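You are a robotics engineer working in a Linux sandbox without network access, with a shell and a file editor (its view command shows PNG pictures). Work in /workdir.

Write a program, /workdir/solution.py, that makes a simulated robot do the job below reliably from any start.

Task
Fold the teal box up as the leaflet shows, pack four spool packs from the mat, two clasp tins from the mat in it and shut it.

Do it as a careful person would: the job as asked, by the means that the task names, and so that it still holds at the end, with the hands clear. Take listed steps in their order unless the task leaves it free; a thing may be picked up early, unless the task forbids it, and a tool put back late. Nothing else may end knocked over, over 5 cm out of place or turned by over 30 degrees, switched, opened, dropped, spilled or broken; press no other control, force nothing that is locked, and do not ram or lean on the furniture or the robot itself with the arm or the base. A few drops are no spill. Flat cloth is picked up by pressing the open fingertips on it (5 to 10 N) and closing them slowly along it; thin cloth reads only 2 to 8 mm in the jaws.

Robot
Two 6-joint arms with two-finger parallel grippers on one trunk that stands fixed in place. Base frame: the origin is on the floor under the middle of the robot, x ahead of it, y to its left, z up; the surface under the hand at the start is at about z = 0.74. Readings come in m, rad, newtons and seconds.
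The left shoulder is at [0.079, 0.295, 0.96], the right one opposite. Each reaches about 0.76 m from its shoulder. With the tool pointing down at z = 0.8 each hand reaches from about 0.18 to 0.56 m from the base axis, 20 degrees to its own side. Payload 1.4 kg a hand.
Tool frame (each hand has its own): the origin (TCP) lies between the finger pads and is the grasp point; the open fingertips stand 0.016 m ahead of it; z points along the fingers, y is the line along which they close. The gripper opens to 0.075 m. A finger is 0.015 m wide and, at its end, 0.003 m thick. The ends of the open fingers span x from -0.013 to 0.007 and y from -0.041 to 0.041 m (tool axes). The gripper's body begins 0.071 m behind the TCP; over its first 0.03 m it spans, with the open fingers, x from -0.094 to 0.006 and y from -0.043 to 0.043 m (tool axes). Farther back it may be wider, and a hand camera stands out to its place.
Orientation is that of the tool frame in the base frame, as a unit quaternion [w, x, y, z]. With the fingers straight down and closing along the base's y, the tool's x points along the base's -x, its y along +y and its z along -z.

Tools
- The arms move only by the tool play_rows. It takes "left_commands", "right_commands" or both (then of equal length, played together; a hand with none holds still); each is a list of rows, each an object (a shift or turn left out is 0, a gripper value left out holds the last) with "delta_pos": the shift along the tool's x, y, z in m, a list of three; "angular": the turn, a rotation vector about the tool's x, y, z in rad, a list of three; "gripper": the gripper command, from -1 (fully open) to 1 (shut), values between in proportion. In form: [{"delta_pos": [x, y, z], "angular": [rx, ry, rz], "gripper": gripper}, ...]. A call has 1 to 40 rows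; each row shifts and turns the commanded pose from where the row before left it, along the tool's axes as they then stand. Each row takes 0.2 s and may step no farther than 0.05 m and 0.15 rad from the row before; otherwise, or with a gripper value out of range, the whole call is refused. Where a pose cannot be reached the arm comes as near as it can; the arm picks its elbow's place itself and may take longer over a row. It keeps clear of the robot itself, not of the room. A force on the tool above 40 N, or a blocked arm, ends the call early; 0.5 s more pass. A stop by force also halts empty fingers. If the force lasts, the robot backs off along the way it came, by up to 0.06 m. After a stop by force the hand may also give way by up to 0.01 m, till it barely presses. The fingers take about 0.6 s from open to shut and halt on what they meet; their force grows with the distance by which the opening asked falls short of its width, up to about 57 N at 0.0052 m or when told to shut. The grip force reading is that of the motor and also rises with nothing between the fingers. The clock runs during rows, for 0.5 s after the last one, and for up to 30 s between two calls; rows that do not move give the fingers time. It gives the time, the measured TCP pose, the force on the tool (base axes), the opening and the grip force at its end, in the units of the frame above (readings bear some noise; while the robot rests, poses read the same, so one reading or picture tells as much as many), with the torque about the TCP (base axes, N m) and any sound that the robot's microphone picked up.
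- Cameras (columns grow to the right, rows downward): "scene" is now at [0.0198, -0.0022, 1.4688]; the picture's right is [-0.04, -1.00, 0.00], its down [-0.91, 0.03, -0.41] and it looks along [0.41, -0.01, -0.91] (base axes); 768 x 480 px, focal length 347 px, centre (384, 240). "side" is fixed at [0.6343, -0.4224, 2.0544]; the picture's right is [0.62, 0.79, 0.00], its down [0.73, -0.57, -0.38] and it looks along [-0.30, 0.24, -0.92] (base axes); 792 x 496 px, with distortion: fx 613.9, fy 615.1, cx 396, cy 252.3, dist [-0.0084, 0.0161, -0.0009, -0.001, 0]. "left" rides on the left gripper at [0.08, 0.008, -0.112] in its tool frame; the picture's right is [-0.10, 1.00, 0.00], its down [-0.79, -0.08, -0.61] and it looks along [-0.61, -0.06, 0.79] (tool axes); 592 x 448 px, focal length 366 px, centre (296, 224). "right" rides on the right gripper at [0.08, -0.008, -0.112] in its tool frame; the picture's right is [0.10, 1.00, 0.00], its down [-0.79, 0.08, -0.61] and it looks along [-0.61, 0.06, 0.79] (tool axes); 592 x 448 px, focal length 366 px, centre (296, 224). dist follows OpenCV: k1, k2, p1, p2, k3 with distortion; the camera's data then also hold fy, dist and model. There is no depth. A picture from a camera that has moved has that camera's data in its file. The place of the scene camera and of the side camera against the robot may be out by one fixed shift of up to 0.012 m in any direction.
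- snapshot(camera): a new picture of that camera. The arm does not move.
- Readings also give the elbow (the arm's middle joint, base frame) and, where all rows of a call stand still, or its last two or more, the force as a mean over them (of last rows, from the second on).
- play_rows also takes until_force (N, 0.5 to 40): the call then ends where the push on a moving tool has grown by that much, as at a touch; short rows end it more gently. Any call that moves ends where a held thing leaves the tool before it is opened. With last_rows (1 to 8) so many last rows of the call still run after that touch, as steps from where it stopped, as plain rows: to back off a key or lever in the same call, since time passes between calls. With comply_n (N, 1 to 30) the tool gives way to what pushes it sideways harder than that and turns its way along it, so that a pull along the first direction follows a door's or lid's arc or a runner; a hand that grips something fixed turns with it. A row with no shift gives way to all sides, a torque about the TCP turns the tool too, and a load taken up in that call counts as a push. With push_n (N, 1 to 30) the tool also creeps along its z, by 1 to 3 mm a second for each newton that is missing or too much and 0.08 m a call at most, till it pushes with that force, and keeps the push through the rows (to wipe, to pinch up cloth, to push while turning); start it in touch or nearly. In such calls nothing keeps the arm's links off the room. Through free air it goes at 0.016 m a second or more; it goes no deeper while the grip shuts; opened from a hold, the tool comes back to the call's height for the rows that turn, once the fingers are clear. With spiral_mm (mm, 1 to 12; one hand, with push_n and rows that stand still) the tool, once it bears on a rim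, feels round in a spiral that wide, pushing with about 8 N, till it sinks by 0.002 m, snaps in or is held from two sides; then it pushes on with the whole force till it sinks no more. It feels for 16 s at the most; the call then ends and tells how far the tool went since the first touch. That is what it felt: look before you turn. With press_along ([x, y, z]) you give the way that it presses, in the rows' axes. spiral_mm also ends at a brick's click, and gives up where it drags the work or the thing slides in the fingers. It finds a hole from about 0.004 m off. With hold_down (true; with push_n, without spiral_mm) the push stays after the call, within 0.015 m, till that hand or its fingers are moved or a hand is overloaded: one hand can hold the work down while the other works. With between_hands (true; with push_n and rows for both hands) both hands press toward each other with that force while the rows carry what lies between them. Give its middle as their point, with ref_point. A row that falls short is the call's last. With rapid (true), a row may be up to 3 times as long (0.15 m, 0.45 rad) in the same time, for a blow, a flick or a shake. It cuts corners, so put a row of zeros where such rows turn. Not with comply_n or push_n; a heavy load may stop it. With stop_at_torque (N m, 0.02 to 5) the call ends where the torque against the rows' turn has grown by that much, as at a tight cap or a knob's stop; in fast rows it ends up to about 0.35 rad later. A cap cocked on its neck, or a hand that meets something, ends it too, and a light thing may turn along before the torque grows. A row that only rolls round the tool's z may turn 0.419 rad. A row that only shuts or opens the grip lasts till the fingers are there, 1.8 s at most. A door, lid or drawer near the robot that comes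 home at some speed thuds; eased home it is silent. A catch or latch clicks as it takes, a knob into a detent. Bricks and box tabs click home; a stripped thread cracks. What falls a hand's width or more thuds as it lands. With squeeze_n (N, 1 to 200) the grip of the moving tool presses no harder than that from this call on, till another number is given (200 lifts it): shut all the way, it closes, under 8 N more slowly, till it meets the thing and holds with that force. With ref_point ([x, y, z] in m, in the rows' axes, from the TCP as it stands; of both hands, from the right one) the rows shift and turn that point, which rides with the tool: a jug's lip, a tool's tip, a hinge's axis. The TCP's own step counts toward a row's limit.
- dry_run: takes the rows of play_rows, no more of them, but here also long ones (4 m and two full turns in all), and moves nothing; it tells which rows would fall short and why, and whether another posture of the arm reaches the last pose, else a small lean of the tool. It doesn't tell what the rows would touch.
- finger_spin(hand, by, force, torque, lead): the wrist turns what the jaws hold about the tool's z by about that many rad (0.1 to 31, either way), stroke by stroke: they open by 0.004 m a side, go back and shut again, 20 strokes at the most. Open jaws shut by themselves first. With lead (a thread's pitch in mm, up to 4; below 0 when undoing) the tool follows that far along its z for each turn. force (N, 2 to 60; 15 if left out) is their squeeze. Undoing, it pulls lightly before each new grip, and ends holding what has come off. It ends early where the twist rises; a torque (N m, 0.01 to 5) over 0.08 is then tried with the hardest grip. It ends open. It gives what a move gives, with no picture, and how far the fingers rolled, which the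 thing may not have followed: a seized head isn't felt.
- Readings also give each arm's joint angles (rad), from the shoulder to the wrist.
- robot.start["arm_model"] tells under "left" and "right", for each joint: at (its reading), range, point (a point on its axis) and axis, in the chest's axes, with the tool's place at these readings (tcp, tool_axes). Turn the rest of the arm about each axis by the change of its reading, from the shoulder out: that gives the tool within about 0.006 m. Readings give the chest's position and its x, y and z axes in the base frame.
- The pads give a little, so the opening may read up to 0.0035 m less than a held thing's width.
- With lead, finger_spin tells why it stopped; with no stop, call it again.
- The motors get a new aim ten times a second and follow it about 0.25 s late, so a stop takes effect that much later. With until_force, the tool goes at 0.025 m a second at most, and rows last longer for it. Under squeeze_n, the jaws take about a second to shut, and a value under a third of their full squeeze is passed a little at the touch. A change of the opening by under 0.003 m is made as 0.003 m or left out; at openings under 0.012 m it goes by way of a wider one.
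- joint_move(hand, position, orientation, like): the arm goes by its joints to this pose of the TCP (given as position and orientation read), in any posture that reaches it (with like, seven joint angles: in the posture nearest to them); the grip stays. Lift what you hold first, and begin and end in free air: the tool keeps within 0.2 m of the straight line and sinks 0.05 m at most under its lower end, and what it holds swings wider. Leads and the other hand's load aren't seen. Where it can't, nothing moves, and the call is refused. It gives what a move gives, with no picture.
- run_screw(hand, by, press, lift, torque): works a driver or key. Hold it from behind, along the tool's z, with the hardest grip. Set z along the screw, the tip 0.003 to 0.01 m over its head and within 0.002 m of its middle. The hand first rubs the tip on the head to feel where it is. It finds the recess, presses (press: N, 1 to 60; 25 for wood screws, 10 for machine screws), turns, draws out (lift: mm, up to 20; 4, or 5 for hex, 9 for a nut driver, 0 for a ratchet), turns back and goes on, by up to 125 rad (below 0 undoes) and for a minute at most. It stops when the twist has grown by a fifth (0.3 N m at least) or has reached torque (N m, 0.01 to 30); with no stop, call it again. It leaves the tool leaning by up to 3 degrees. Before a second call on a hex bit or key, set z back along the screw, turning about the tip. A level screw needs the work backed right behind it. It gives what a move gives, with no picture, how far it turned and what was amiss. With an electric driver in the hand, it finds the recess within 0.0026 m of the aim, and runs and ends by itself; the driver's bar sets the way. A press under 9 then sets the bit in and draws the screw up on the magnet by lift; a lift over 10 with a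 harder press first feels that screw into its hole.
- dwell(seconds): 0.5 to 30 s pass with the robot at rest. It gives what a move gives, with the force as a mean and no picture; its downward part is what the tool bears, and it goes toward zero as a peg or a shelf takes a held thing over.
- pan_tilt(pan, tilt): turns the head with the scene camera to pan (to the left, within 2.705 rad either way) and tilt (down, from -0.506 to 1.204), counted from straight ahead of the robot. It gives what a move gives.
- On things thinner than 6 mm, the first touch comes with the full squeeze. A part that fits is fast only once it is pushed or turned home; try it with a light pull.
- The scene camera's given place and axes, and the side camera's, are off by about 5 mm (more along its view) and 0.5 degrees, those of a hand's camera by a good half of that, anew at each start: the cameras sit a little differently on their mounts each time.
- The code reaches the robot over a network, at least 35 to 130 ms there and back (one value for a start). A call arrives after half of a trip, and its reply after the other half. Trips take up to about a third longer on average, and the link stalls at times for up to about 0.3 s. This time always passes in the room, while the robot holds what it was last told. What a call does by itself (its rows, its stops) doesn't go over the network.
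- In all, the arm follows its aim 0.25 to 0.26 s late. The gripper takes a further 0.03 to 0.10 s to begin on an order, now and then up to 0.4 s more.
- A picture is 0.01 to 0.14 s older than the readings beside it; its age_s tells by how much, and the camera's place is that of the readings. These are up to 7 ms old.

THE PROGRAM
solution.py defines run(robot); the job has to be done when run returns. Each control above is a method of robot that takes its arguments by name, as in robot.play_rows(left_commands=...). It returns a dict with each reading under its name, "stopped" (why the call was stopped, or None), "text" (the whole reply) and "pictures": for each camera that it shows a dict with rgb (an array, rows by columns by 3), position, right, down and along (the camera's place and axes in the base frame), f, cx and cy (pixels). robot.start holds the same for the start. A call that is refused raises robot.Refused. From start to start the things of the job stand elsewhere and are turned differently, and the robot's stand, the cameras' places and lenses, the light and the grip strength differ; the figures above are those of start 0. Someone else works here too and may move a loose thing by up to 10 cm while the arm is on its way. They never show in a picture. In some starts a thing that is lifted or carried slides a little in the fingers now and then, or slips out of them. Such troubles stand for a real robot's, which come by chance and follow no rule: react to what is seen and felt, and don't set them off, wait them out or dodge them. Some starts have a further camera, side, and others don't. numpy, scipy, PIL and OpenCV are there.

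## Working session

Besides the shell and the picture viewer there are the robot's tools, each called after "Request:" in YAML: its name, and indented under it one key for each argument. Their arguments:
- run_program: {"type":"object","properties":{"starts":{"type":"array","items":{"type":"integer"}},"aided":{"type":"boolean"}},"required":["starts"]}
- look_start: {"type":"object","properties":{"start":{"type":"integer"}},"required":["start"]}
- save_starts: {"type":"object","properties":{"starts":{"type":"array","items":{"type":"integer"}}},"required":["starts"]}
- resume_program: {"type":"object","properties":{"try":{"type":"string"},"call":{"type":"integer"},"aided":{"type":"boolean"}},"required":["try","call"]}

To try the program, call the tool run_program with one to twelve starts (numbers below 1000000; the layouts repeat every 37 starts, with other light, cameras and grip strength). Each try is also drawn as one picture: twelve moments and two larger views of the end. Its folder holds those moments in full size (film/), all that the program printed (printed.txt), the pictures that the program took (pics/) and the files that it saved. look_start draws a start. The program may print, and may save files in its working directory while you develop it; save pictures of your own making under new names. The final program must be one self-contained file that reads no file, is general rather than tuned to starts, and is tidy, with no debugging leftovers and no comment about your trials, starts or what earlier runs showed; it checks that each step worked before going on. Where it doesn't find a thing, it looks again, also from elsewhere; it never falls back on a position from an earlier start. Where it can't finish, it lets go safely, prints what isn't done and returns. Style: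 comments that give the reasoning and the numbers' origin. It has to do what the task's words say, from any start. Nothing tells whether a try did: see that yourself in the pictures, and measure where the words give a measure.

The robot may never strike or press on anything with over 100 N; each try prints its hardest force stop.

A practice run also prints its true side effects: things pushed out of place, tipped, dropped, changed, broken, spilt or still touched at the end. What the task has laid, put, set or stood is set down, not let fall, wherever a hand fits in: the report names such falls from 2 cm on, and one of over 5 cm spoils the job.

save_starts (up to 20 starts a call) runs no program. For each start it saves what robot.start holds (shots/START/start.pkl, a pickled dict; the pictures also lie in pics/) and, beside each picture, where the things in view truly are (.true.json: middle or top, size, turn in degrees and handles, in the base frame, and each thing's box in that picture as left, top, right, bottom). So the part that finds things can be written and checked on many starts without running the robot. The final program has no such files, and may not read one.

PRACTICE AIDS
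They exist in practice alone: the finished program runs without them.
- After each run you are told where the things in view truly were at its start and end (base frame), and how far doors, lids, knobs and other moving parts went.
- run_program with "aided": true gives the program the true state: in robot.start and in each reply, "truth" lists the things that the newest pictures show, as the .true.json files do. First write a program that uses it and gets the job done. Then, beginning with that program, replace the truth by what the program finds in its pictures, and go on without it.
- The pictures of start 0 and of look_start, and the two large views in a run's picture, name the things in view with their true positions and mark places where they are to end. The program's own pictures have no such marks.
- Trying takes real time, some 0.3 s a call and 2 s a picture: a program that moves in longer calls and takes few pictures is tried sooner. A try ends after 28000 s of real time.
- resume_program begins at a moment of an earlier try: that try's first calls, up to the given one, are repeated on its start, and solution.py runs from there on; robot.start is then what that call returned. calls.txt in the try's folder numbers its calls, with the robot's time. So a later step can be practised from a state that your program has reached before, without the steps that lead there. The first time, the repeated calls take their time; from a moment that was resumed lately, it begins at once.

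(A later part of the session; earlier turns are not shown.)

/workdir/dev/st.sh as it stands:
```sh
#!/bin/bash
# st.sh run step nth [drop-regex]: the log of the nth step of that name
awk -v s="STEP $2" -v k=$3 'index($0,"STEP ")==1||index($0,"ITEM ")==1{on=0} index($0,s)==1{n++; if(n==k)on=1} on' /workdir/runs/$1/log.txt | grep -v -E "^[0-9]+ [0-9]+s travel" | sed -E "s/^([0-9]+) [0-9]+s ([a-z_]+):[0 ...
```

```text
truly, at the start (base frame, m): teal box middle [0.388, -0.264, 0.741], turned -173.0 degrees; spool pack middle [0.552, 0.084, 0.759], turned 101.0 degrees; teal box inside top [0.388, -0.266, 0.743], turned -173.0 degrees; spool pack middle [0.454, 0.166, 0.759], turned 103.0 degrees; spool pack middle [0.465, 0.073, 0.759], turned 95.0 degrees; spool pack middle [0.541, 0.177, 0.759], turned 92.0 degrees; clasp tin middle [0.378, 0.062, 0.756], turned 97.0 degrees; clasp tin middle [0.366, 0.156, 0.756], turned 97.0 degrees; teal box right front ear middle [0.253, -0.167, 0.741], turned to -0.0 degrees (shut 90.0, open 0.0); teal box front wall middle [0.375, -0.152, 0.741], turned to -0.0 degrees (shut 90.0, open 0.0); teal box wall top middle [0.371, -0.122, 0.741], turned to -0.0 degrees (shut 90.0, open 0.0); teal box inner wall middle [0.368, -0.093, 0.741], turned to -0.0 degrees (shut 90.0, open 0.0); teal box right side middle [0.265, -0.278, 0.741], turned to 0.0 degrees (shut 90.0, open 0.0); teal box left front ear middle [0.497, -0.138, 0.741], turned to -0.0 degrees (shut 90.0, open 0.0); teal box left side middle [0.51, -0.25, 0.741], turned to 0.0 degrees (shut 90.0, open 0.0); teal box right back ear middle [0.279, -0.39, 0.741], turned to 0.0 degrees (shut 90.0, open 0.0)
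truly, at the end (base frame, m): teal box middle [0.386, -0.141, 0.741], turned 178.0 degrees; spool pack middle [0.346, -0.197, 0.757], turned 177.0 degrees; teal box inside top [0.386, -0.142, 0.743], turned 178.0 degrees; spool pack middle [0.425, -0.202, 0.757], turned 179.0 degrees; spool pack middle [0.43, -0.155, 0.757], turned -2.0 degrees; spool pack middle [0.343, -0.141, 0.757], turned -7.0 degrees; clasp tin middle [0.429, -0.102, 0.754], turned 130.0 degrees; clasp tin middle [0.348, -0.098, 0.754], turned 130.0 degrees; teal box right back ear middle [0.316, -0.221, 0.768], turned to 89.7 degrees (shut 90.0, open 0.0); teal box back wall middle [0.383, -0.228, 0.768], turned to 87.9 degrees (shut 90.0, open 0.0); teal box left back ear middle [0.45, -0.227, 0.768], turned to 89.5 degrees (shut 90.0, open 0.0)
truly, parts that move: teal box right front ear turns from 90 (shut) to 0 (open) degrees: -0 at the start, -30.4 to 154.7 on the way, 89.6 at the end; teal box front wall turns from 90 (shut) to 0 (open) degrees: -0 at the start, -2.2 to 90.5 on the way, 89.5 at the end; teal box wall top turns from 90 (shut) to 0 (open) degrees: -0 at the start, -0.3 to 98.4 on the way, 89.2 at the end; teal box inner wall turns from 90 (shut) to 0 (open) degrees: -0 at the start, -0.1 to 110.2 on the way, 90 at the end; teal box right side turns from 90 (shut) to 0 (open) degrees: 0 at the start, 0 to 148.9 on the way, 89.1 at the end; teal box left front ear turns from 90 (shut) to 0 (open) degrees: -0 at the start, -36.6 to 154.1 on the way, 89.6 at the end; teal box left side turns from 90 (shut) to 0 (open) degrees: 0 at the start, 0 to 150.6 on the way, 89.7 at the end; teal box right back ear turns from 90 (shut) to 0 (open) degrees: 0 at the start, -30.8 to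 154 on the way, 89.7 at the end
114 near wall: stopped in row 15 (right hand): the force on the tool passed its limit at 40 N (the readings are fr
358 inner wall: the left hand cannot reach [ 0.378 -0.131  0.842]
684 DONE
fW7 fW22 fW87 nW8 nW24 nW66 c nW88 c nbe91 nfe89 ffe90 c fbe92 c wt37 c FW46 c iw97 t ng13 ng27 c fg12 fg28 fg90 c ng84 ng87 fl9 fl25 fl63 c BW36 il ir il ir il il ir ir c lid91 | [386 -137 -2] fW=90 nW=90 ffe=90 nfe=90 fbe=90 nbe=90 FW=90 wt=83 iw=97 BW=90 lid=91 fl=86 fg=89 ng=89 2496s

start 110: the program ran to its end; ended at 1979 s after 698 calls; force stops 1, the hardest at 40 N; side effects: none; picture: runs/109_start110/film.png
truly, at the start (base frame, m): teal box middle [0.367, -0.198, 0.741], turned -175.0 degrees; spool pack middle [0.368, 0.134, 0.759], turned -86.0 degrees; teal box inside top [0.368, -0.2, 0.743], turned -175.0 degrees; spool pack middle [0.28, 0.137, 0.759], turned -97.0 degrees; spool pack middle [0.371, 0.228, 0.759], turned -94.0 degrees; spool pack middle [0.283, 0.231, 0.759], turned -88.0 degrees; clasp tin middle [0.456, 0.131, 0.756], turned -92.0 degrees; clasp tin middle [0.459, 0.225, 0.756], turned -92.0 degrees; mat middle [0.369, 0.181, 0.742], turned -92.0 degrees; teal box front wall middle [0.357, -0.086, 0.741], turned to -0.0 degrees (shut 90.0, open 0.0); teal box wall top middle [0.355, -0.056, 0.741], turned to -0.0 degrees (shut 90.0, open 0.0); teal box inner wall middle [0.352, -0.027, 0.741], turned to -0.0 degrees (shut 90.0, open 0.0); teal box right front ear middle [0.235, -0.097, 0.741], turned to -0.0 degrees (shut 90.0, open 0.0); teal box right side middle [0.245, -0.209, 0.741], turned to 0.0 degrees (shut 90.0, open 0.0); teal box left front ear middle [0.48, -0.075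, 0.741], turned to -0.0 degrees (shut 90.0, open 0.0); teal box left side middle [0.49, -0.188, 0.741], turned to 0.0 degrees (shut 90.0, open 0.0)
truly, at the end (base frame, m): teal box middle [0.403, -0.136, 0.741], turned 179.0 degrees; spool pack middle [0.444, -0.195, 0.757], turned 179.0 degrees; teal box inside top [0.403, -0.137, 0.743], turned 179.0 degrees; spool pack middle [0.362, -0.189, 0.757], turned 178.0 degrees; spool pack middle [0.363, -0.135, 0.757], turned 174.0 degrees; spool pack middle [0.444, -0.148, 0.757], turned -2.0 degrees; clasp tin middle [0.366, -0.091, 0.754], turned -96.0 degrees; clasp tin middle [0.444, -0.09, 0.754], turned -51.0 degrees; teal box right back ear middle [0.334, -0.217, 0.768], turned to 89.5 degrees (shut 90.0, open 0.0); teal box back wall middle [0.401, -0.223, 0.768], turned to 88.5 degrees (shut 90.0, open 0.0); mat middle [0.369, 0.181, 0.742], turned -92.0 degrees; teal box left back ear middle [0.468, -0.22, 0.768], turned to 89.8 degrees (shut 90.0, open 0.0); teal box right lid wing middle [0.31, -0.137, 0.77], turned to 88.1 degrees (shut 90.0, open 0.0)
truly, parts that move: teal box front wall turns from 90 (shut) to 0 (open) degrees: -0 at the start, -1.8 to 90.5 on the way, 89.5 at the end; teal box wall top turns from 90 (shut) to 0 (open) degrees: -0 at the start, -0.3 to 98.5 on the way, 89.5 at the end; teal box inner wall turns from 90 (shut) to 0 (open) degrees: -0 at the start, -0.3 to 108.8 on the way, 89.7 at the end; teal box right front ear turns from 90 (shut) to 0 (open) degrees: -0 at the start, -26.6 to 154.6 on the way, 89.6 at the end; teal box right side turns from 90 (shut) to 0 (open) degrees: 0 at the start, 0 to 147.5 on the way, 90.2 at the end; teal box left front ear turns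 from 90 (shut) to 0 (open) degrees: -0 at the start, -35.3 to 153.9 on the way, 89.6 at the end; teal box left side turns from 90 (shut) to 0 (open) degrees: 0 at the start, 0 to 150.2 on the way, 89.4 at the end; teal box right lid wing turns from 90 (shut) to 0 (open) degrees: 0 at the start, 0 to 150.8 on the way, 88.1 at the end
416 near wing: stopped in row 2 (right hand): the force on the tool passed its limit at 40 N (the readings are fro
628 clasp tin: the clasp tin seems to have been moved
698 DONE
fW5 fW4 d fW8 d fW24 fW87 nW3 nW6 nW22 c nW87 c nbe92 nfe88 fbe91 c ffe89 c wt33 c FW46 c iw97 t ng1 ng3 fg8 fg22 fg90 ng20 c ng83 c fl17 fl63 c BW34 ir ir il il ir il il ir lid90 | [397 -139 -2] fW=90 nW=90 ffe=90 nfe=90 fbe=90 nbe=90 FW=90 wt=83 iw=97 BW=91 lid=90 fl=86 fg=89 ng=89 2611s

start 87: the program ran to its end; ended at 2074 s after 774 calls; force stops 1, the hardest at 40 N; side effects: none; picture: runs/109_start87/film.png
truly, at the start (base frame, m): teal box middle [0.489, -0.252, 0.741], turned 159.0 degrees; spool pack middle [0.607, 0.055, 0.759], turned 82.0 degrees; teal box inside top [0.489, -0.254, 0.743], turned 159.0 degrees; spool pack middle [0.54, 0.165, 0.759], turned 84.0 degrees; spool pack middle [0.626, 0.147, 0.759], turned 73.0 degrees; spool pack middle [0.52, 0.072, 0.759], turned 76.0 degrees; clasp tin middle [0.434, 0.09, 0.756], turned 78.0 degrees; clasp tin middle [0.453, 0.182, 0.756], turned 78.0 degrees; teal box right side middle [0.375, -0.208, 0.741], turned to 0.0 degrees (shut 90.0, open 0.0); teal box right front ear middle [0.415, -0.103, 0.741], turned to -0.0 degrees (shut 90.0, open 0.0); teal box right back ear middle [0.334, -0.313, 0.741], turned to 0.0 degrees (shut 90.0, open 0.0); teal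 box front wall middle [0.53, -0.146, 0.741], turned to -0.0 degrees (shut 90.0, open 0.0); teal box wall top middle [0.541, -0.119, 0.741], turned to -0.0 degrees (shut 90.0, open 0.0); teal box inner wall middle [0.552, -0.091, 0.741], turned to -0.0 degrees (shut 90.0, open 0.0); teal box back wall middle [0.448, -0.358, 0.741], turned to -0.0 degrees (shut 90.0, open 0.0); teal box right lid wing middle [0.303, -0.421, 0.741], turned to 0.0 degrees (shut 90.0, open 0.0)
truly, at the end (base frame, m): teal box middle [0.424, -0.142, 0.741], turned -173.0 degrees; spool pack middle [0.47, -0.196, 0.757], turned -173.0 degrees; spool pack middle [0.393, -0.206, 0.757], turned -173.0 degrees; spool pack middle [0.391, -0.155, 0.757], turned 7.0 degrees; spool pack middle [0.468, -0.149, 0.757], turned 8.0 degrees; clasp tin middle [0.458, -0.091, 0.754], turned 139.0 degrees; clasp tin middle [0.38, -0.102, 0.754], turned 35.0 degrees; teal box right back ear middle [0.368, -0.233, 0.768], turned to 89.5 degrees (shut 90.0, open 0.0); teal box back wall middle [0.435, -0.229, 0.768], turned to 87.8 degrees (shut 90.0, open 0.0)
truly, parts that move: teal box right side turns from 90 (shut) to 0 (open) degrees: 0 at the start, 0 to 149 on the way, 90.6 at the end; teal box right front ear turns from 90 (shut) to 0 (open) degrees: -0 at the start, -30.6 to 154.9 on the way, 89.6 at the end; teal box right back ear turns from 90 (shut) to 0 (open) degrees: 0 at the start, -31 to 153.6 on the way, 89.5 at the end; teal box front wall turns from 90 (shut) to 0 (open) degrees: -0 at the start, -3.1 to 90.6 on the way, 89.6 at the end; teal box wall top turns from 90 (shut) to 0 (open) degrees: -0 at the start, -0.2 to 98.6 on the way, 82.3 at the end; teal box inner wall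 turns from 90 (shut) to 0 (open) degrees: -0 at the start, -0.1 to 102.6 on the way, 98 at the end; teal box back wall turns from 90 (shut) to 0 (open) degrees: -0 at the start, -1.6 to 90.5 on the way, 87.8 at the end; teal box right lid wing turns from 90 (shut) to 0 (open) degrees: 0 at the start, 0 to 151.1 on the way, 88.2 at the end
79 near wall: stopped in row 2 (right hand): the force on the tool passed its limit at 40 N (the readings are fro
133 near wall: the right hand cannot reach [ 0.424 -0.205  0.754]
774 DONE
nW1 nW4 nW21 nW60 c nW60 c c nW85 c fW4 fW5 fW20 fW88 nbe93 c nfe88 c ffe89 c fbe93 c wt33 c FW51 c iw97 c ng9 ng23 c fg9 fg20 fg90 c ng83 c c fl17 fl28 fl63 c BW31 il ir il ir il il ir il lid75 lid87 | [422 -153 7] fW=90 nW=90 ffe=90 nfe=90 fbe=90 nbe=90 FW=90 wt=83 iw=97 BW=93 lid=87 fl=87 fg=89 ng=89 2851s
```

```bash
cd /workdir; grep -H KEY runs/109_*/log.txt | cut -c6-40 | tr '\n' ' '; echo; D="fW|nW|fbe|nbe|BW"; W=150 dev/st.sh 109_start99 "front wall" 1 "$D" | tail -14;  W=150 dev/st.sh 109_start99 "inner wall" 1 "$D"; grep -E "^STEP|LOOK" runs/109_start99/log.txt | tail -44 | head -16 | sed -E "s/ (fbe|nbe|fW|nW)=[0-9-]+//g" | cut -c1-150
```

```text
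109_start101/log.txt:KEY 2485 False 109_start102/log.txt:KEY 3110 False 109_start103/log.txt:KEY 3120 True 109_start104/log.txt:KEY 2665 False 109_start107/log.txt:KEY 3314 False 109_start110/log.txt:KEY 3553 False 109_start78/log.txt:KEY 3304 False 109_start86/log.txt:KEY 3422 False 109_start87/log.txt:KEY 2550 True 109_start89/log.txt:KEY 3222 True 109_start90/log.txt:KEY 2473 False 109_start99/log.txt:KEY 3623 False 
302 L(12 157 33) e(-2 -2 1) g52.3/0 F(-6 5 4) [448 -208 0] ffe=90 nfe=90 wt=29
303 L(14 144 58) e(0 -4 2) g52.3/1 F(-1 3 -8) [448 -208 0] ffe=90 nfe=90 FW=13 wt=37 iw=2
304 L(15 132 74) e(1 -1 -2) g52.6/1 F(1 3 -7) [448 -208 0] ffe=90 nfe=90 FW=25 wt=42 iw=4
305 L(14 111 89) e(0 1 -5) g52.3/1 F(-1 5 -5) [448 -208 0] ffe=90 nfe=90 FW=43 wt=45 iw=5
306 L(14 75 111) e(-0 -4 6) g52.3/0 F(-7 9 3) [448 -208 0] ffe=90 nfe=90 FW=68 wt=45 iw=5
307 L(14 48 107) e(0 0 3) g52.3/0 F(-8 8 2) [448 -208 0] ffe=90 nfe=90 FW=84 wt=47 iw=6
308 L(13 39 97) e(-1 1 -1) g52.1/0 F(-7 9 5) [448 -208 0] ffe=92 nfe=90 FW=90 wt=54 iw=8
309 L(13 34 82) e(-1 4 -5) g52.1/0 F(-6 7 7) [448 -208 0] ffe=94 nfe=90 FW=90 wt=77 iw=10
310 L(14 34 69) e(-0 7 -7) g51.8/0 F(-5 7 7) [448 -208 0] ffe=94 nfe=90 FW=90 wt=98 iw=11
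311 lag69/15 L(12 33 65) e(-2 5 -2) g51.8/0 F(-3 4 9) [448 -208 0] ffe=93 nfe=90 FW=90 wt=98 iw=15
312 lag66/15 L(13 32 65) e(-1 4 -2) g51.8/0 F(-1 3 8) [448 -208 0] ffe=91 nfe=90 FW=90 wt=99 iw=15
313 L(15 139 139) e(1 -0 -1) g52.3/0 F(7 -6 -2) [448 -208 0] ffe=89 nfe=90 FW=52 wt=57
314 unbrace R(-87 -103 97) e(0 -3 0) g74.9/0 F(-6 3 -0) [450 -208 0] ffe=89 nfe=90 FW=51 wt=57
319 LOOK [453 -210 0] ffe=87 nfe=83 FW=50 wt=68 iw=-12 | err [2 -1 -0] ffe=-2 nfe=-7 wt=11 iw=-13 
STEP inner wall m=2.25 s=1.15 l-1,20/r-1,24 FW=90 wt=83 iw=97
332 brace R(-86 -33 11) e(-1 2 -0) g74.9/0 F(1 -1 3) [402 -164 0] ffe=89 nfe=90 FW=51 wt=57
333 brace R(-85 -34 10) e(-1 1 9) g74.4/0 F(-4 0 24) [402 -164 0] ffe=89 nfe=90 FW=51 wt=57
334 brace R(-76 -33 9) e(-1 2 9) g53.3/0 F(-5 1 24) [401 -164 0] ffe=89 nfe=90 FW=50 wt=57
337 L(-2 88 55) e(-2 -1 1) g74.9/0 F(-6 5 4) [401 -164 0] ffe=89 nfe=90 FW=47 wt=57
338 L(4 66 83) e(4 -10 14) g74.9/0 F(0 4 -5) [401 -164 0] ffe=93 nfe=90 FW=90 wt=56
339 L(-4 68 67) e(-4 2 -5) g74.9/0 F(-5 8 3) [401 -164 0] ffe=90 nfe=90 FW=84 wt=56
340 L(1 91 48) e(1 17 -7) g56.9/52 F(-2 10 10) [403 -170 -1] ffe=90 nfe=90 FW=43 wt=94 iw=10
341 L(0 84 49) e(0 12 0) g56.6/52 F(-7 19 10) [405 -173 -2] ffe=90 nfe=90 FW=46 wt=95 iw=11
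342 L(2 77 48) e(2 7 6) g56.4/50 F(-5 13 8) [405 -173 -2] ffe=90 nfe=90 FW=54 wt=96 iw=11
343 L(2 75 45) e(2 6 9) g56.2/49 F(-6 10 12) [405 -173 -2] ffe=95 nfe=91 FW=56 wt=98 iw=14
344 lag65/18 L(3 69 44) e(3 -0 13) g45.4/55 F(-6 8 12) [405 -173 -2] ffe=99 nfe=91 FW=68 wt=-5 iw=122
345 lag68/19 L(2 67 43) e(2 -5 16) g45.4/55 F(-5 11 12) [405 -173 -2] ffe=105 nfe=99 FW=71 wt=-6 iw=124
346 unbrace R(-83 -85 96) e(0 -1 -1) g74.9/0 F(-0 0 -5) [405 -173 -2] ffe=104 nfe=99 FW=71 wt=-6 iw=124
348 squeeze_home lag72/25 L(7 41 44) e(7 -31 29) g45.4/54 F(-5 9 7) [410 -199 -3] ffe=103 nfe=98 FW=72 wt=-6 iw=124
349 squeeze_home lag77/27 L(10 25 47) e(10 -47 36) g45.6/56 F(-6 9 9) [413 -212 -2 T1] ffe=105 nfe=97 FW=74 wt=-6 iw=124
350 squeeze_home lag75/25 L(13 -10 49) e(13 -46 38) g45.8/56 F(-6 11 7) [418 -245 -1 T3] ffe=107 nfe=96 FW=76 wt=-7 iw=123
351 squeeze_home lag59/22 L(13 -10 47) e(13 -49 36) g45.8/56 F(8 -8 7) [418 -245 -1 T1] ffe=107 nfe=94 FW=78 wt=-7 iw=123
352 squeeze_home lag60/22 L(13 -9 45) e(13 -50 34) g46.1/56 F(7 -10 5) [417 -244 -1] ffe=107 nfe=94 FW=78 wt=-7 iw=123
353 squeeze_home lag58/22 L(14 -9 44) e(14 -52 33) g46.1/57 F(7 -10 4) [417 -244 -1] ffe=107 nfe=95 FW=79 wt=-7 iw=123
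PRINT inner wall: the left hand cannot reach [ 0.405 -0.151  0.752]
354 back_off lag56/21 L(5 28 28) e(-8 37 -16) g74.9/0 F(-4 8 -0) [417 -245 0] ffe=90 nfe=91 FW=52 wt=9 iw=74
355 back_off lag63/24 L(-18 43 56) e(-17 44 -34) g74.9/0 F(5 -5 -2) [417 -245 0] ffe=90 nfe=88 FW=52 wt=9 iw=74
356 back_off L(-14 30 122) e(-9 28 -27) g74.9/0 F(-3 6 0) [417 -245 0] ffe=90 nfe=88 FW=52 wt=9 iw=74
362 LOOK [420 -247 -0] ffe=88 nfe=81 FW=47 wt=76 iw=4 | err [2 -1 -1] ffe=-2 nfe=-8 FW=-5 wt=67 iw=-71 
362 LOOK [420 -247 -0] ffe=88 nfe=81 FW=47 wt=76 iw=4 | err [2 -1 -1] ffe=-2 nfe=-8 FW=-5 wt=67 iw=-71 | items 6 0 ov 0.98 13s/1519s
STEP carry m=5.43 s=1.15 r-1,0 [402 -165 0] 
371 LOOK [401 -166 -1] ffe=90 nfe=78 FW=46 wt=77 iw=4 | err [1 -1 0] nfe=-10 FW=-5 wt=69 iw=-70 | items 6 0 ov 0.98 10s/1552s
STEP inner wall m=2.35 s=1.15 l-1,20/r-1,24 FW=90 wt=83 iw=97
410 LOOK [401 -153 -3] ffe=90 nfe=77 FW=48 wt=76 iw=17 | err [1 -1 -0] nfe=-11 FW=-4 wt=55 iw=-56 | items 6 0 ov 0.98 9s/1699s
STEP inner wall m=2.24 s=1.15 l-1,20/r-1,24 FW=90 wt=83 iw=97
448 LOOK [403 -137 -5] ffe=90 nfe=82 FW=48 wt=80 iw=12 | err [1 -1 0] nfe=-7 FW=-4 wt=59 iw=-62 | items 6 0 ov 0.98 11s/1851s
STEP inner wall m=2.25 s=0.85 l-1,20/r-1,24 FW=90 wt=83 iw=97
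487 LOOK [405 -119 -8] ffe=90 nfe=81 FW=47 wt=80 iw=15 | err [1 -0 -0] nfe=-8 FW=-5 wt=59 iw=-59 | items 6 0 ov 0.98 9s/2007s
STEP carry m=5.35 s=1.15 r-1,0 [417 -90 0] 
496 LOOK [418 -91 -1] ffe=90 nfe=85 FW=47 wt=76 iw=17 | err [1 -0 0] nfe=-4 FW=-4 wt=56 iw=-57 | items 6 0 ov 0.98 7s/2032s
STEP inner wall m=2.17 s=1.15 l-1,20/r-1,24 FW=90 wt=83 iw=97
534 LOOK [420 -71 -3] ffe=94 nfe=85 FW=48 wt=84 iw=8 | err [1 -0 0] ffe=5 nfe=-4 FW=-4 wt=63 iw=-66 | items 6 0 ov 0.98 9s/2163s
STEP inner wall m=2.16 s=0.85 l-1,20/r-1,24 FW=90 wt=83 iw=97
573 LOOK [425 -53 -6] ffe=94 nfe=85 FW=47 wt=87 iw=6 | err [1 0 -0] ffe=5 nfe=-4 FW=-5 wt=67 iw=-68 | items 6 0 ov 0.98 11s/2319s
STEP carry m=3.82 s=1.15 r-1,0 [477 -65 -8] 
```

```bash
cd /workdir; grep -E "^STEP|LOOK" runs/109_start103/log.txt | tail -13 | cut -c1-170; for s in 87 101 86; do echo == $s; tail -4 runs/109_start$s/log.txt | head -2 | cut -c1-250; done
```

```text
STEP near wall m=2.62 s=1.00 r-1,30 nW=89 nfe=-8 nbe=-8
222 LOOK [505 -202 -47] fW=87 nW=85 ffe=-13 nfe=-11 fbe=-16 nbe=-11 | err [1 -1 -1] fW=2 fbe=-3 | items 6 0 ov 0.98 10s/855s
STEP carry m=3.45 s=1.15 r-1,0 [427 -215 16] 
231 LOOK [426 -217 15] fW=87 nW=84 ffe=-14 nfe=-12 fbe=-15 nbe=-11 | err [1 -1 -1] fW=2 fbe=-2 | items 6 0 ov 0.98 12s/912s
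STEP near back ear m=2.13 s=1.11 r-1,0/l+1,0 nbe=90
248 LOOK [427 -217 15] fW=87 nW=85 ffe=-14 nfe=-11 fbe=-15 nbe=92 | err [0 -1 -0] fW=2 ffe=-2 fbe=-2 | items 6 0 ov 0.98 14s/997s
STEP near front ear m=2.22 s=1.03 r-1,20/l+1,0 nfe=90
265 LOOK [426 -217 15] fW=86 nW=85 ffe=-15 nfe=90 fbe=-15 nbe=91 | err [-0 -1 -1] ffe=-2 fbe=-2 | items 6 0 ov 0.98 18s/1082s
STEP carry m=5.14 s=1.15 r-1,0 [457 -190 -16] 
274 LOOK [460 -193 -16] fW=87 nW=85 ffe=-15 nfe=92 fbe=-16 nbe=92 | err [1 -1 -0] fW=2 ffe=-2 fbe=-3 | items 6 0 ov 0.98 7s/1118s
STEP far back ear m=2.04 s=1.10 r+1,0/l+1,0 fbe=90
291 LOOK [460 -193 -16] fW=88 nW=85 ffe=-14 nfe=92 fbe=92 nbe=91 | err [1 -1 -0] fW=2 ffe=-2 | items 6 0 ov 0.98 11s/1178s
STEPS d fW2 fW4 d fW4 fW6 d fW8 fW21 fW87 c nW10 nW26 nW85 c nbe92 nfe90 c fbe92
== 87
   est []
   true [('s', 39, -59, 3, 0, 0), ('s', -39, -60, 3, 0, 0), ('s', -34, -9, 3, 0, 0), ('s', 43, -12, 3, 1, 0), ('c', 40, 46, 3, -48, 0), ('c', -39, 45, 3, 28, 0)]
== 101
   est []
   true [('s', -40, -60, 3, -1, 0), ('s', 39, -60, 3, 1, 0), ('s', -39, -15, 3, 0, 0), ('s', 40, -16, 3, 1, 0), ('c', -39, 40, 3, 66, 0), ('c', 39, 39, 3, -53, 0)]
== 86
   est []
   true [('s', 40, -59, 3, 1, 0), ('s', -40, -58, 3, -1, 0), ('s', -36, -9, 3, -3, 0), ('s', 46, -14, 3, 1, 0), ('c', 40, 41, 3, -68, 0), ('c', -40, 38, 3, -89, 0)]
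```

```bash
cd /workdir; for r in runs/10[89]_*; do r=${r#runs/}; n=$(grep -c "STEP inner wall" runs/$r/log.txt); for k in 1 2; do [ $k -le $n ] || continue; W=200 dev/st.sh $r "inner wall" $k "fW|nW|fbe|nbe|BW|ffe|nfe" | grep -E "^[0-9]+ (lag[0-9/]+ )?L" | head -4 | sed -E 's/^[0-9]+ (lag[0-9/]+ )?L\([-0-9 ]+\) e\([-0-9]+ /(/; s/F\([-0-9 ]+\) //; s/\[[-0-9 T]+\]//; s/g7[0-9.]+\/[0-9]+//' | tr '\n' '|' | sed "s/^/${r/_start/ }.$k /; s/  */ /g"; echo; done; done | cut -c1-190
```

```text
108 47.1 (2 -1) FW=45 wt=52 iw=11|(-6 3) FW=85 wt=52 iw=11|(-1 -1) FW=90 wt=52 iw=11|(-2 8) g46.2/1 FW=90 wt=52 iw=11|
108 51.1 (-0 3) FW=49 wt=56|(-10 12) FW=90 wt=55|(0 -2) FW=88 wt=55|(-1 3) g46.1/0 FW=90 wt=55|
108 54.1 (1 1) FW=69 wt=73 iw=3|(-11 14) FW=90 wt=55|(2 -3) FW=86 wt=55|(-0 3) g46.7/1 FW=90 wt=55|
108 55.1 (-2 0) FW=50 wt=56|(-7 3) FW=86 wt=56|(-0 -1) FW=90 wt=56|(-3 8) g46.7/1 FW=90 wt=56|
108 58.1 (-1 2) FW=46 wt=57|(-11 13) FW=90 wt=56|(1 -4) FW=87 wt=56|(-0 2) g46.4/1 FW=90 wt=56|
108 60.1 (0 -0) FW=49 wt=56|(-10 9) FW=87 wt=56|(-1 -2) FW=89 wt=56|(-3 6) g46.2/0 FW=90 wt=56|
108 63.1 (0 -0) FW=49 wt=54|(-10 13) FW=90 wt=53|(0 -1) FW=90 wt=53|(-1 4) g46.7/1 FW=90 wt=53|
108 64.1 (0 1) FW=50 wt=56|(-10 13) FW=90 wt=55|(1 -0) FW=87 wt=55|(-1 3) g46.8/1 FW=90 wt=54|
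108 69.1 (-0 1) FW=65 wt=69 iw=11|(-11 13) FW=90 wt=55 iw=10|(1 -2) FW=86 wt=55 iw=10|(-1 5) g46.8/1 FW=90 wt=54 iw=10|
108 71.1 (-0 2) FW=49 wt=57 iw=5|(-12 11) FW=90 wt=56 iw=5|(0 1) FW=87 wt=56 iw=5|(-3 5) g46.2/1 FW=90 wt=56 iw=5|
108 72.1 (-1 1) FW=46 wt=54|(-11 11) FW=90 wt=53|(-0 1) FW=88 wt=53|(-2 4) g46.1/1 FW=90 wt=53|
109 101.1 (-2 1) FW=50 wt=55|(-10 11) FW=90 wt=54|(1 -4) FW=87 wt=54|(-1 5) g46.5/1 FW=90 wt=54|
109 102.1 (-0 -1) FW=45 wt=56 iw=10|(-11 13) FW=90 wt=55 iw=10|(1 -2) FW=86 wt=55 iw=10|(-0 2) g46.7/1 FW=90 wt=55 iw=10|
109 104.1 (0 -1) FW=48 wt=56|(-11 11) FW=90 wt=56|(-0 -3) FW=87 wt=56|(-1 4) g46.3/1 FW=90 wt=56|
109 104.2 (-0 2) FW=52 wt=54 iw=62|(-11 13) FW=90 wt=52 iw=61|(0 -2) FW=88 wt=52 iw=61|(-1 2) g46.3/1 FW=90 wt=52 iw=61|
109 107.1 (-0 2) FW=44 wt=50 iw=10|(-9 8) FW=90 wt=49 iw=10|(-0 3) FW=90 wt=49 iw=10|(-0 4) g46.7/1 FW=90 wt=49 iw=10|
109 110.1 (-1 1) FW=44 wt=51 iw=6|(-7 5) FW=86 wt=51 iw=5|(1 2) FW=90 wt=51 iw=5|(-1 7) g46.9/1 FW=90 wt=51 iw=5|
109 78.1 (-1 2) FW=69 wt=70 iw=7|(-10 12) FW=90 wt=56 iw=5|(0 1) FW=89 wt=56 iw=5|(-1 4) g46.5/1 FW=90 wt=56 iw=5|
109 78.2 (0 1) FW=48 wt=52 iw=60|(-10 10) FW=90 wt=52 iw=60|(-1 1) FW=90 wt=52 iw=60|(-2 5) g46.2/0 FW=90 wt=52 iw=60|
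109 86.1 (-0 1) FW=47 wt=53|(-11 13) FW=90 wt=53|(2 -3) FW=84 wt=53|(-8 20) g46.5/1 R(-77 -36 5) e(-2 -1 5) g52.6/0 F(-4 -0 21) FW=91 wt=53|
109 86.2 (-1 -1) FW=50 wt=57|(-10 13) FW=90 wt=56|(1 -4) FW=88 wt=56|(-1 3) g45.8/2 FW=90 wt=56|
109 87.1 (0 1) FW=49 wt=56|(-11 14) FW=90 wt=56|(2 -3) FW=84 wt=56|(-1 2) g46.5/0 FW=90 wt=55|
109 89.1 (1 0) FW=47 wt=56 iw=8|(-10 9) FW=88 wt=56 iw=8|(-0 1) FW=88 wt=56 iw=8|(-2 5) g46.5/2 FW=90 wt=56 iw=8|
109 90.1 (1 0) FW=65 wt=70 iw=9|(-10 12) FW=89 wt=56 iw=8|(0 1) FW=88 wt=56 iw=8|(-2 6) g46.6/1 FW=90 wt=55 iw=8|
109 99.1 (-1 1) FW=47 wt=57|(-10 14) FW=90 wt=56|(2 -5) FW=84 wt=56|(17 -7) g56.9/52 FW=43 wt=94 iw=10|
109 99.2 (-1 1) FW=52 wt=20 iw=74|(-11 15) FW=90 wt=20 iw=74|(3 -7) FW=81 wt=20 iw=74|(-1 2) g46.6/1 FW=90 wt=20 iw=74|
```

```bash
cd /workdir; D="fW|nW|fbe|nbe|BW"; W=130 dev/st.sh 109_start86 "inner wall" 1 "$D" | tail -n +5 | head -14;  W=130 dev/st.sh 109_start78 "inner wall" 1 "$D" | tail -n +5; W=130 dev/st.sh 109_start90 "inner wall" 1 "$D" | tail -n +5
```

```text
411 L(-2 90 53) e(-2 -0 1) g75.0/0 F(-5 5 3) [432 -157 8] ffe=90 nfe=89 FW=47 wt=53
412 L(2 66 82) e(2 -11 13) g75.0/0 F(-2 6 -4) [432 -157 8] ffe=92 nfe=91 FW=90 wt=53
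413 L(-2 68 69) e(-2 2 -3) g75.0/0 F(-5 8 3) [432 -157 8] ffe=90 nfe=91 FW=84 wt=53
414    ! stopped in row 5 (left hand): the held thing left the tool; the commanded pose is now the measured one None
415 L(4 66 76) e(4 -8 20) g46.5/1 F(-1 6 8) R(-77 -36 5) e(-2 -1 5) g52.6/0 F(-4 -0 21) [433 -160 6] ffe=94 nfe=95 FW=91 wt=53
416 L(3 60 74) e(3 -12 26) g46.0/0 F(-4 16 14) [434 -162 6] ffe=108 nfe=114 FW=91 wt=67
417 lag88/24 L(3 58 70) e(3 -13 28) g42.3/0 F(-5 12 17) [434 -162 6] ffe=108 nfe=114 FW=91 wt=72
418 lag118/33 L(3 56 68) e(3 -13 31) g42.3/0 F(-5 9 21) [434 -162 6] ffe=106 nfe=110 FW=91 wt=72
419 lag120/33 L(3 57 64) e(3 -12 33) g38.6/0 F(-5 9 22) [434 -162 6] ffe=104 nfe=108 FW=91 wt=72
420 lag113/29 L(3 59 62) e(3 -13 35) g31.4/0 F(-5 9 23) [434 -162 6] ffe=103 nfe=108 FW=91 wt=73
421 unbrace R(-88 -85 96) e(-0 -2 -1) g75.0/0 F(1 1 -4) [434 -162 6] ffe=102 nfe=106 FW=91 wt=74
423 squeeze_home lag78/18 L(6 58 59) e(6 -14 43) g28.5/0 F(-7 9 15) [437 -165 6] ffe=102 nfe=104 FW=91 wt=74 iw=3
424 squeeze_home lag73/13 L(5 59 57) e(5 -13 46) g28.6/1 F(-7 11 16) [437 -165 6] ffe=102 nfe=103 FW=91 wt=75 iw=8
425 squeeze_home lag70/13 L(13 51 56) e(13 -11 45) g21.1/2 F(-6 14 15) [447 -175 6] ffe=102 nfe=101 FW=91 wt=82 iw=5
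340 L(-1 88 56) e(-1 -1 2) g75.0/0 F(-3 7 3) [389 -193 7] ffe=89 nfe=89 FW=69 wt=70 iw=7
341 L(2 67 81) e(2 -10 12) g75.0/0 F(-0 6 -5) [389 -193 7] ffe=92 nfe=90 FW=90 wt=56 iw=5
342 L(0 66 74) e(0 0 1) g75.0/0 F(-4 9 4) [389 -193 7] ffe=90 nfe=90 FW=89 wt=56 iw=5
343 L(1 73 59) e(1 -1 4) g46.5/1 F(-0 2 5) [390 -194 6] ffe=92 nfe=90 FW=90 wt=56 iw=5
344 L(-1 71 52) e(-1 -1 3) g46.5/0 F(-3 13 6) [390 -194 6] ffe=93 nfe=91 FW=90 wt=66 iw=6
345 L(-2 69 42) e(-2 -1 -0) g43.5/0 F(-2 9 5) [390 -194 6] ffe=93 nfe=90 FW=90 wt=88 iw=9
346 lag70/22 L(-3 71 35) e(-3 2 -1) g40.8/2 F(-3 7 10) [390 -194 6] ffe=92 nfe=90 FW=90 wt=98 iw=18
347 lag70/22 L(-4 70 30) e(-4 1 -1) g37.2/2 F(-4 8 9) [390 -194 6] ffe=92 nfe=90 FW=90 wt=99 iw=31
348    ! stopped in row 3 (left hand): the held thing left the tool; the commanded pose is now the measured one None
349    ! stopped in row 3 (left hand): the held thing left the tool; the commanded pose is now the measured one None
350 L(-3 71 23) e(-3 -1 -3) g31.5/2 F(1 0 8) R(-78 -36 4) e(-2 -1 3) g50.7/0 F(-3 -1 22) [390 -194 6] ffe=90 nfe=90 FW=90 wt=98 iw
351 unbrace R(-94 -83 93) e(-4 1 -4) g75.0/0 F(0 2 -5) [390 -194 6] ffe=90 nfe=90 FW=90 wt=98 iw=47
353 squeeze_home L(-5 72 19) e(-5 -0 4) g27.6/2 F(-4 10 6) [390 -194 6] ffe=90 nfe=90 FW=90 wt=98 iw=55
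354 squeeze_home L(-3 70 13) e(-3 -2 3) g28.5/2 F(-5 12 5) [390 -195 6] ffe=90 nfe=90 FW=90 wt=98 iw=58
355 squeeze_home L(-1 62 13) e(-1 -12 2) g23.1/18 F(-3 11 3) [394 -207 7] ffe=90 nfe=90 FW=89 wt=93 iw=68
356 squeeze_home L(1 61 16) e(1 -15 5) g18.3/15 F(6 -12 2) [395 -209 6] ffe=90 nfe=90 FW=89 wt=80 iw=87
357 squeeze_home L(1 63 16) e(1 -16 5) g13.5/15 F(3 -5 1) [395 -210 6] ffe=90 nfe=90 FW=89 wt=72 iw=101
358 squeeze_home L(2 64 15) e(2 -16 4) g11.4/23 F(6 -14 2) [395 -209 6] ffe=90 nfe=90 FW=90 wt=70 iw=106
359 squeeze_home L(-1 58 23) e(-1 -2 7) g15.6/0 F(-1 4 -2) [393 -218 7] ffe=90 nfe=90 FW=90 wt=70 iw=106
360 squeeze_home L(-3 59 22) e(-3 -5 11) g8.7/26 F(-6 15 7) [393 -218 7 T1] ffe=90 nfe=90 FW=90 wt=72 iw=108
361 squeeze_home L(-4 54 32) e(-4 -1 2) g15.9/0 F(0 2 -3) [394 -221 7] ffe=90 nfe=90 FW=90 wt=70 iw=109
362 squeeze_home L(-5 56 30) e(-5 -4 5) g8.7/28 F(-3 3 4) [394 -221 7] ffe=90 nfe=90 FW=90 wt=70 iw=110
363 squeeze_home L(2 44 34) e(2 -7 18) g15.6/0 F(-5 12 -1) [398 -230 6] ffe=90 nfe=90 FW=90 wt=70 iw=109
364 squeeze_home L(1 47 32) e(1 -9 21) g8.7/40 F(0 -2 11) [398 -230 6 T2] ffe=90 nfe=90 FW=90 wt=70 iw=110
PRINT inner wall: the left hand cannot reach [ 0.382 -0.151  0.752]
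365 back_off L(-0 51 15) e(-1 4 -18) g63.3/0 F(-1 1 1) [397 -225 6] ffe=87 nfe=88 FW=58 wt=54 iw=62
366 back_off lag65/11 L(-18 60 43) e(-4 12 -36) g63.3/0 F(-0 4 -3) [396 -227 7] ffe=87 nfe=88 FW=52 wt=54 iw=62
369 LOOK [391 -226 7] ffe=87 nfe=84 FW=49 wt=63 iw=68 | err [1 0 -1] nfe=-4 FW=-4 wt=9 iw=6 
336 L(-1 91 54) e(-1 1 0) g75.0/0 F(-6 7 4) [467 -117 8] ffe=88 nfe=89 FW=65 wt=70 iw=9
337 L(0 67 81) e(0 -10 12) g75.0/0 F(-1 4 -6) [467 -117 8] ffe=90 nfe=90 FW=89 wt=56 iw=8
338 L(-0 66 73) e(-0 0 1) g75.0/0 F(-6 8 3) [467 -117 8] ffe=90 nfe=90 FW=88 wt=56 iw=8
339 L(-0 72 61) e(-0 -2 6) g46.6/1 F(-0 3 6) [468 -118 7] ffe=93 nfe=92 FW=90 wt=55 iw=8
340 L(-2 69 50) e(-2 -3 1) g46.5/0 F(-6 11 5) [468 -118 7] ffe=94 nfe=93 FW=91 wt=64 iw=9
341 L(-2 72 38) e(-2 1 -5) g34.2/4 F(-3 8 6) [468 -118 7] ffe=92 nfe=92 FW=89 wt=96 iw=16
342 lag63/20 L(-2 71 33) e(-2 2 -3) g40.7/2 F(-4 4 8) [468 -118 7] ffe=92 nfe=92 FW=90 wt=98 iw=20
343 lag64/20 L(-1 69 31) e(-1 -1 -0) g38.1/1 F(-4 5 8) [468 -118 7] ffe=92 nfe=92 FW=90 wt=98 iw=25
344 L(-2 70 28) e(-2 -2 2) g31.7/2 F(-6 6 8) [468 -118 7] ffe=91 nfe=92 FW=90 wt=98 iw=37
345 unbrace R(-89 -85 95) e(-1 -2 -2) g74.6/0 F(-1 2 -4) [468 -118 7] ffe=90 nfe=90 FW=90 wt=98 iw=38
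347    ! stopped in row 3 (left hand): the held thing left the tool; the commanded pose is now the measured one None
348 squeeze_home L(1 68 20) e(1 -4 5) g28.7/1 F(-4 5 5) R(-289 -350 258) e(-1 1 -1) g74.6/0 F(-0 1 -5) [472 -120 7] ffe=90 nfe=90 
349 squeeze_home L(1 68 17) e(1 -3 6) g28.8/1 F(-8 10 6) [472 -120 7] ffe=90 nfe=90 FW=89 wt=97 iw=56
350 squeeze_home L(2 69 17) e(2 -3 6) g22.8/14 F(-7 13 5) [473 -122 7] ffe=90 nfe=90 FW=89 wt=97 iw=63
351 squeeze_home L(1 68 19) e(1 -7 8) g20.4/29 F(5 -5 2) [473 -123 7] ffe=90 nfe=90 FW=89 wt=89 iw=74
352 squeeze_home L(4 67 19) e(4 -10 8) g15.9/29 F(8 -10 3) [474 -127 7] ffe=90 nfe=90 FW=89 wt=78 iw=91
353 squeeze_home L(4 68 19) e(4 -10 8) g13.0/24 F(6 -9 2) [474 -128 7] ffe=90 nfe=90 FW=89 wt=72 iw=101
354 squeeze_home L(2 65 19) e(2 1 3) g15.7/0 F(-2 5 -4) [476 -132 8] ffe=90 nfe=90 FW=90 wt=79 iw=100
355 squeeze_home L(-0 68 18) e(-0 -1 7) g8.8/34 F(-1 -1 8) [475 -131 8] ffe=90 nfe=90 FW=90 wt=80 iw=100
356 squeeze_home L(0 66 27) e(0 3 -3) g15.8/0 F(1 1 -4) [475 -131 8] ffe=90 nfe=90 FW=90 wt=80 iw=99
357    ! None click, click
357 squeeze_home L(-2 69 26) e(-2 1 1) g9.0/27 F(-5 5 5) [474 -130 8] ffe=90 nfe=90 FW=90 wt=81 iw=100
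358 squeeze_home L(0 69 96) e(0 1 -6) g65.0/0 F(-3 3 -2) [474 -130 8] ffe=90 nfe=90 FW=90 wt=80 iw=99
361 LOOK [469 -130 8] ffe=87 nfe=85 FW=87 wt=83 iw=97 | err [2 -1 -0] ffe=-2 nfe=-4 FW=-2 wt=2 iw=-2 
STAGE crease_lid
```

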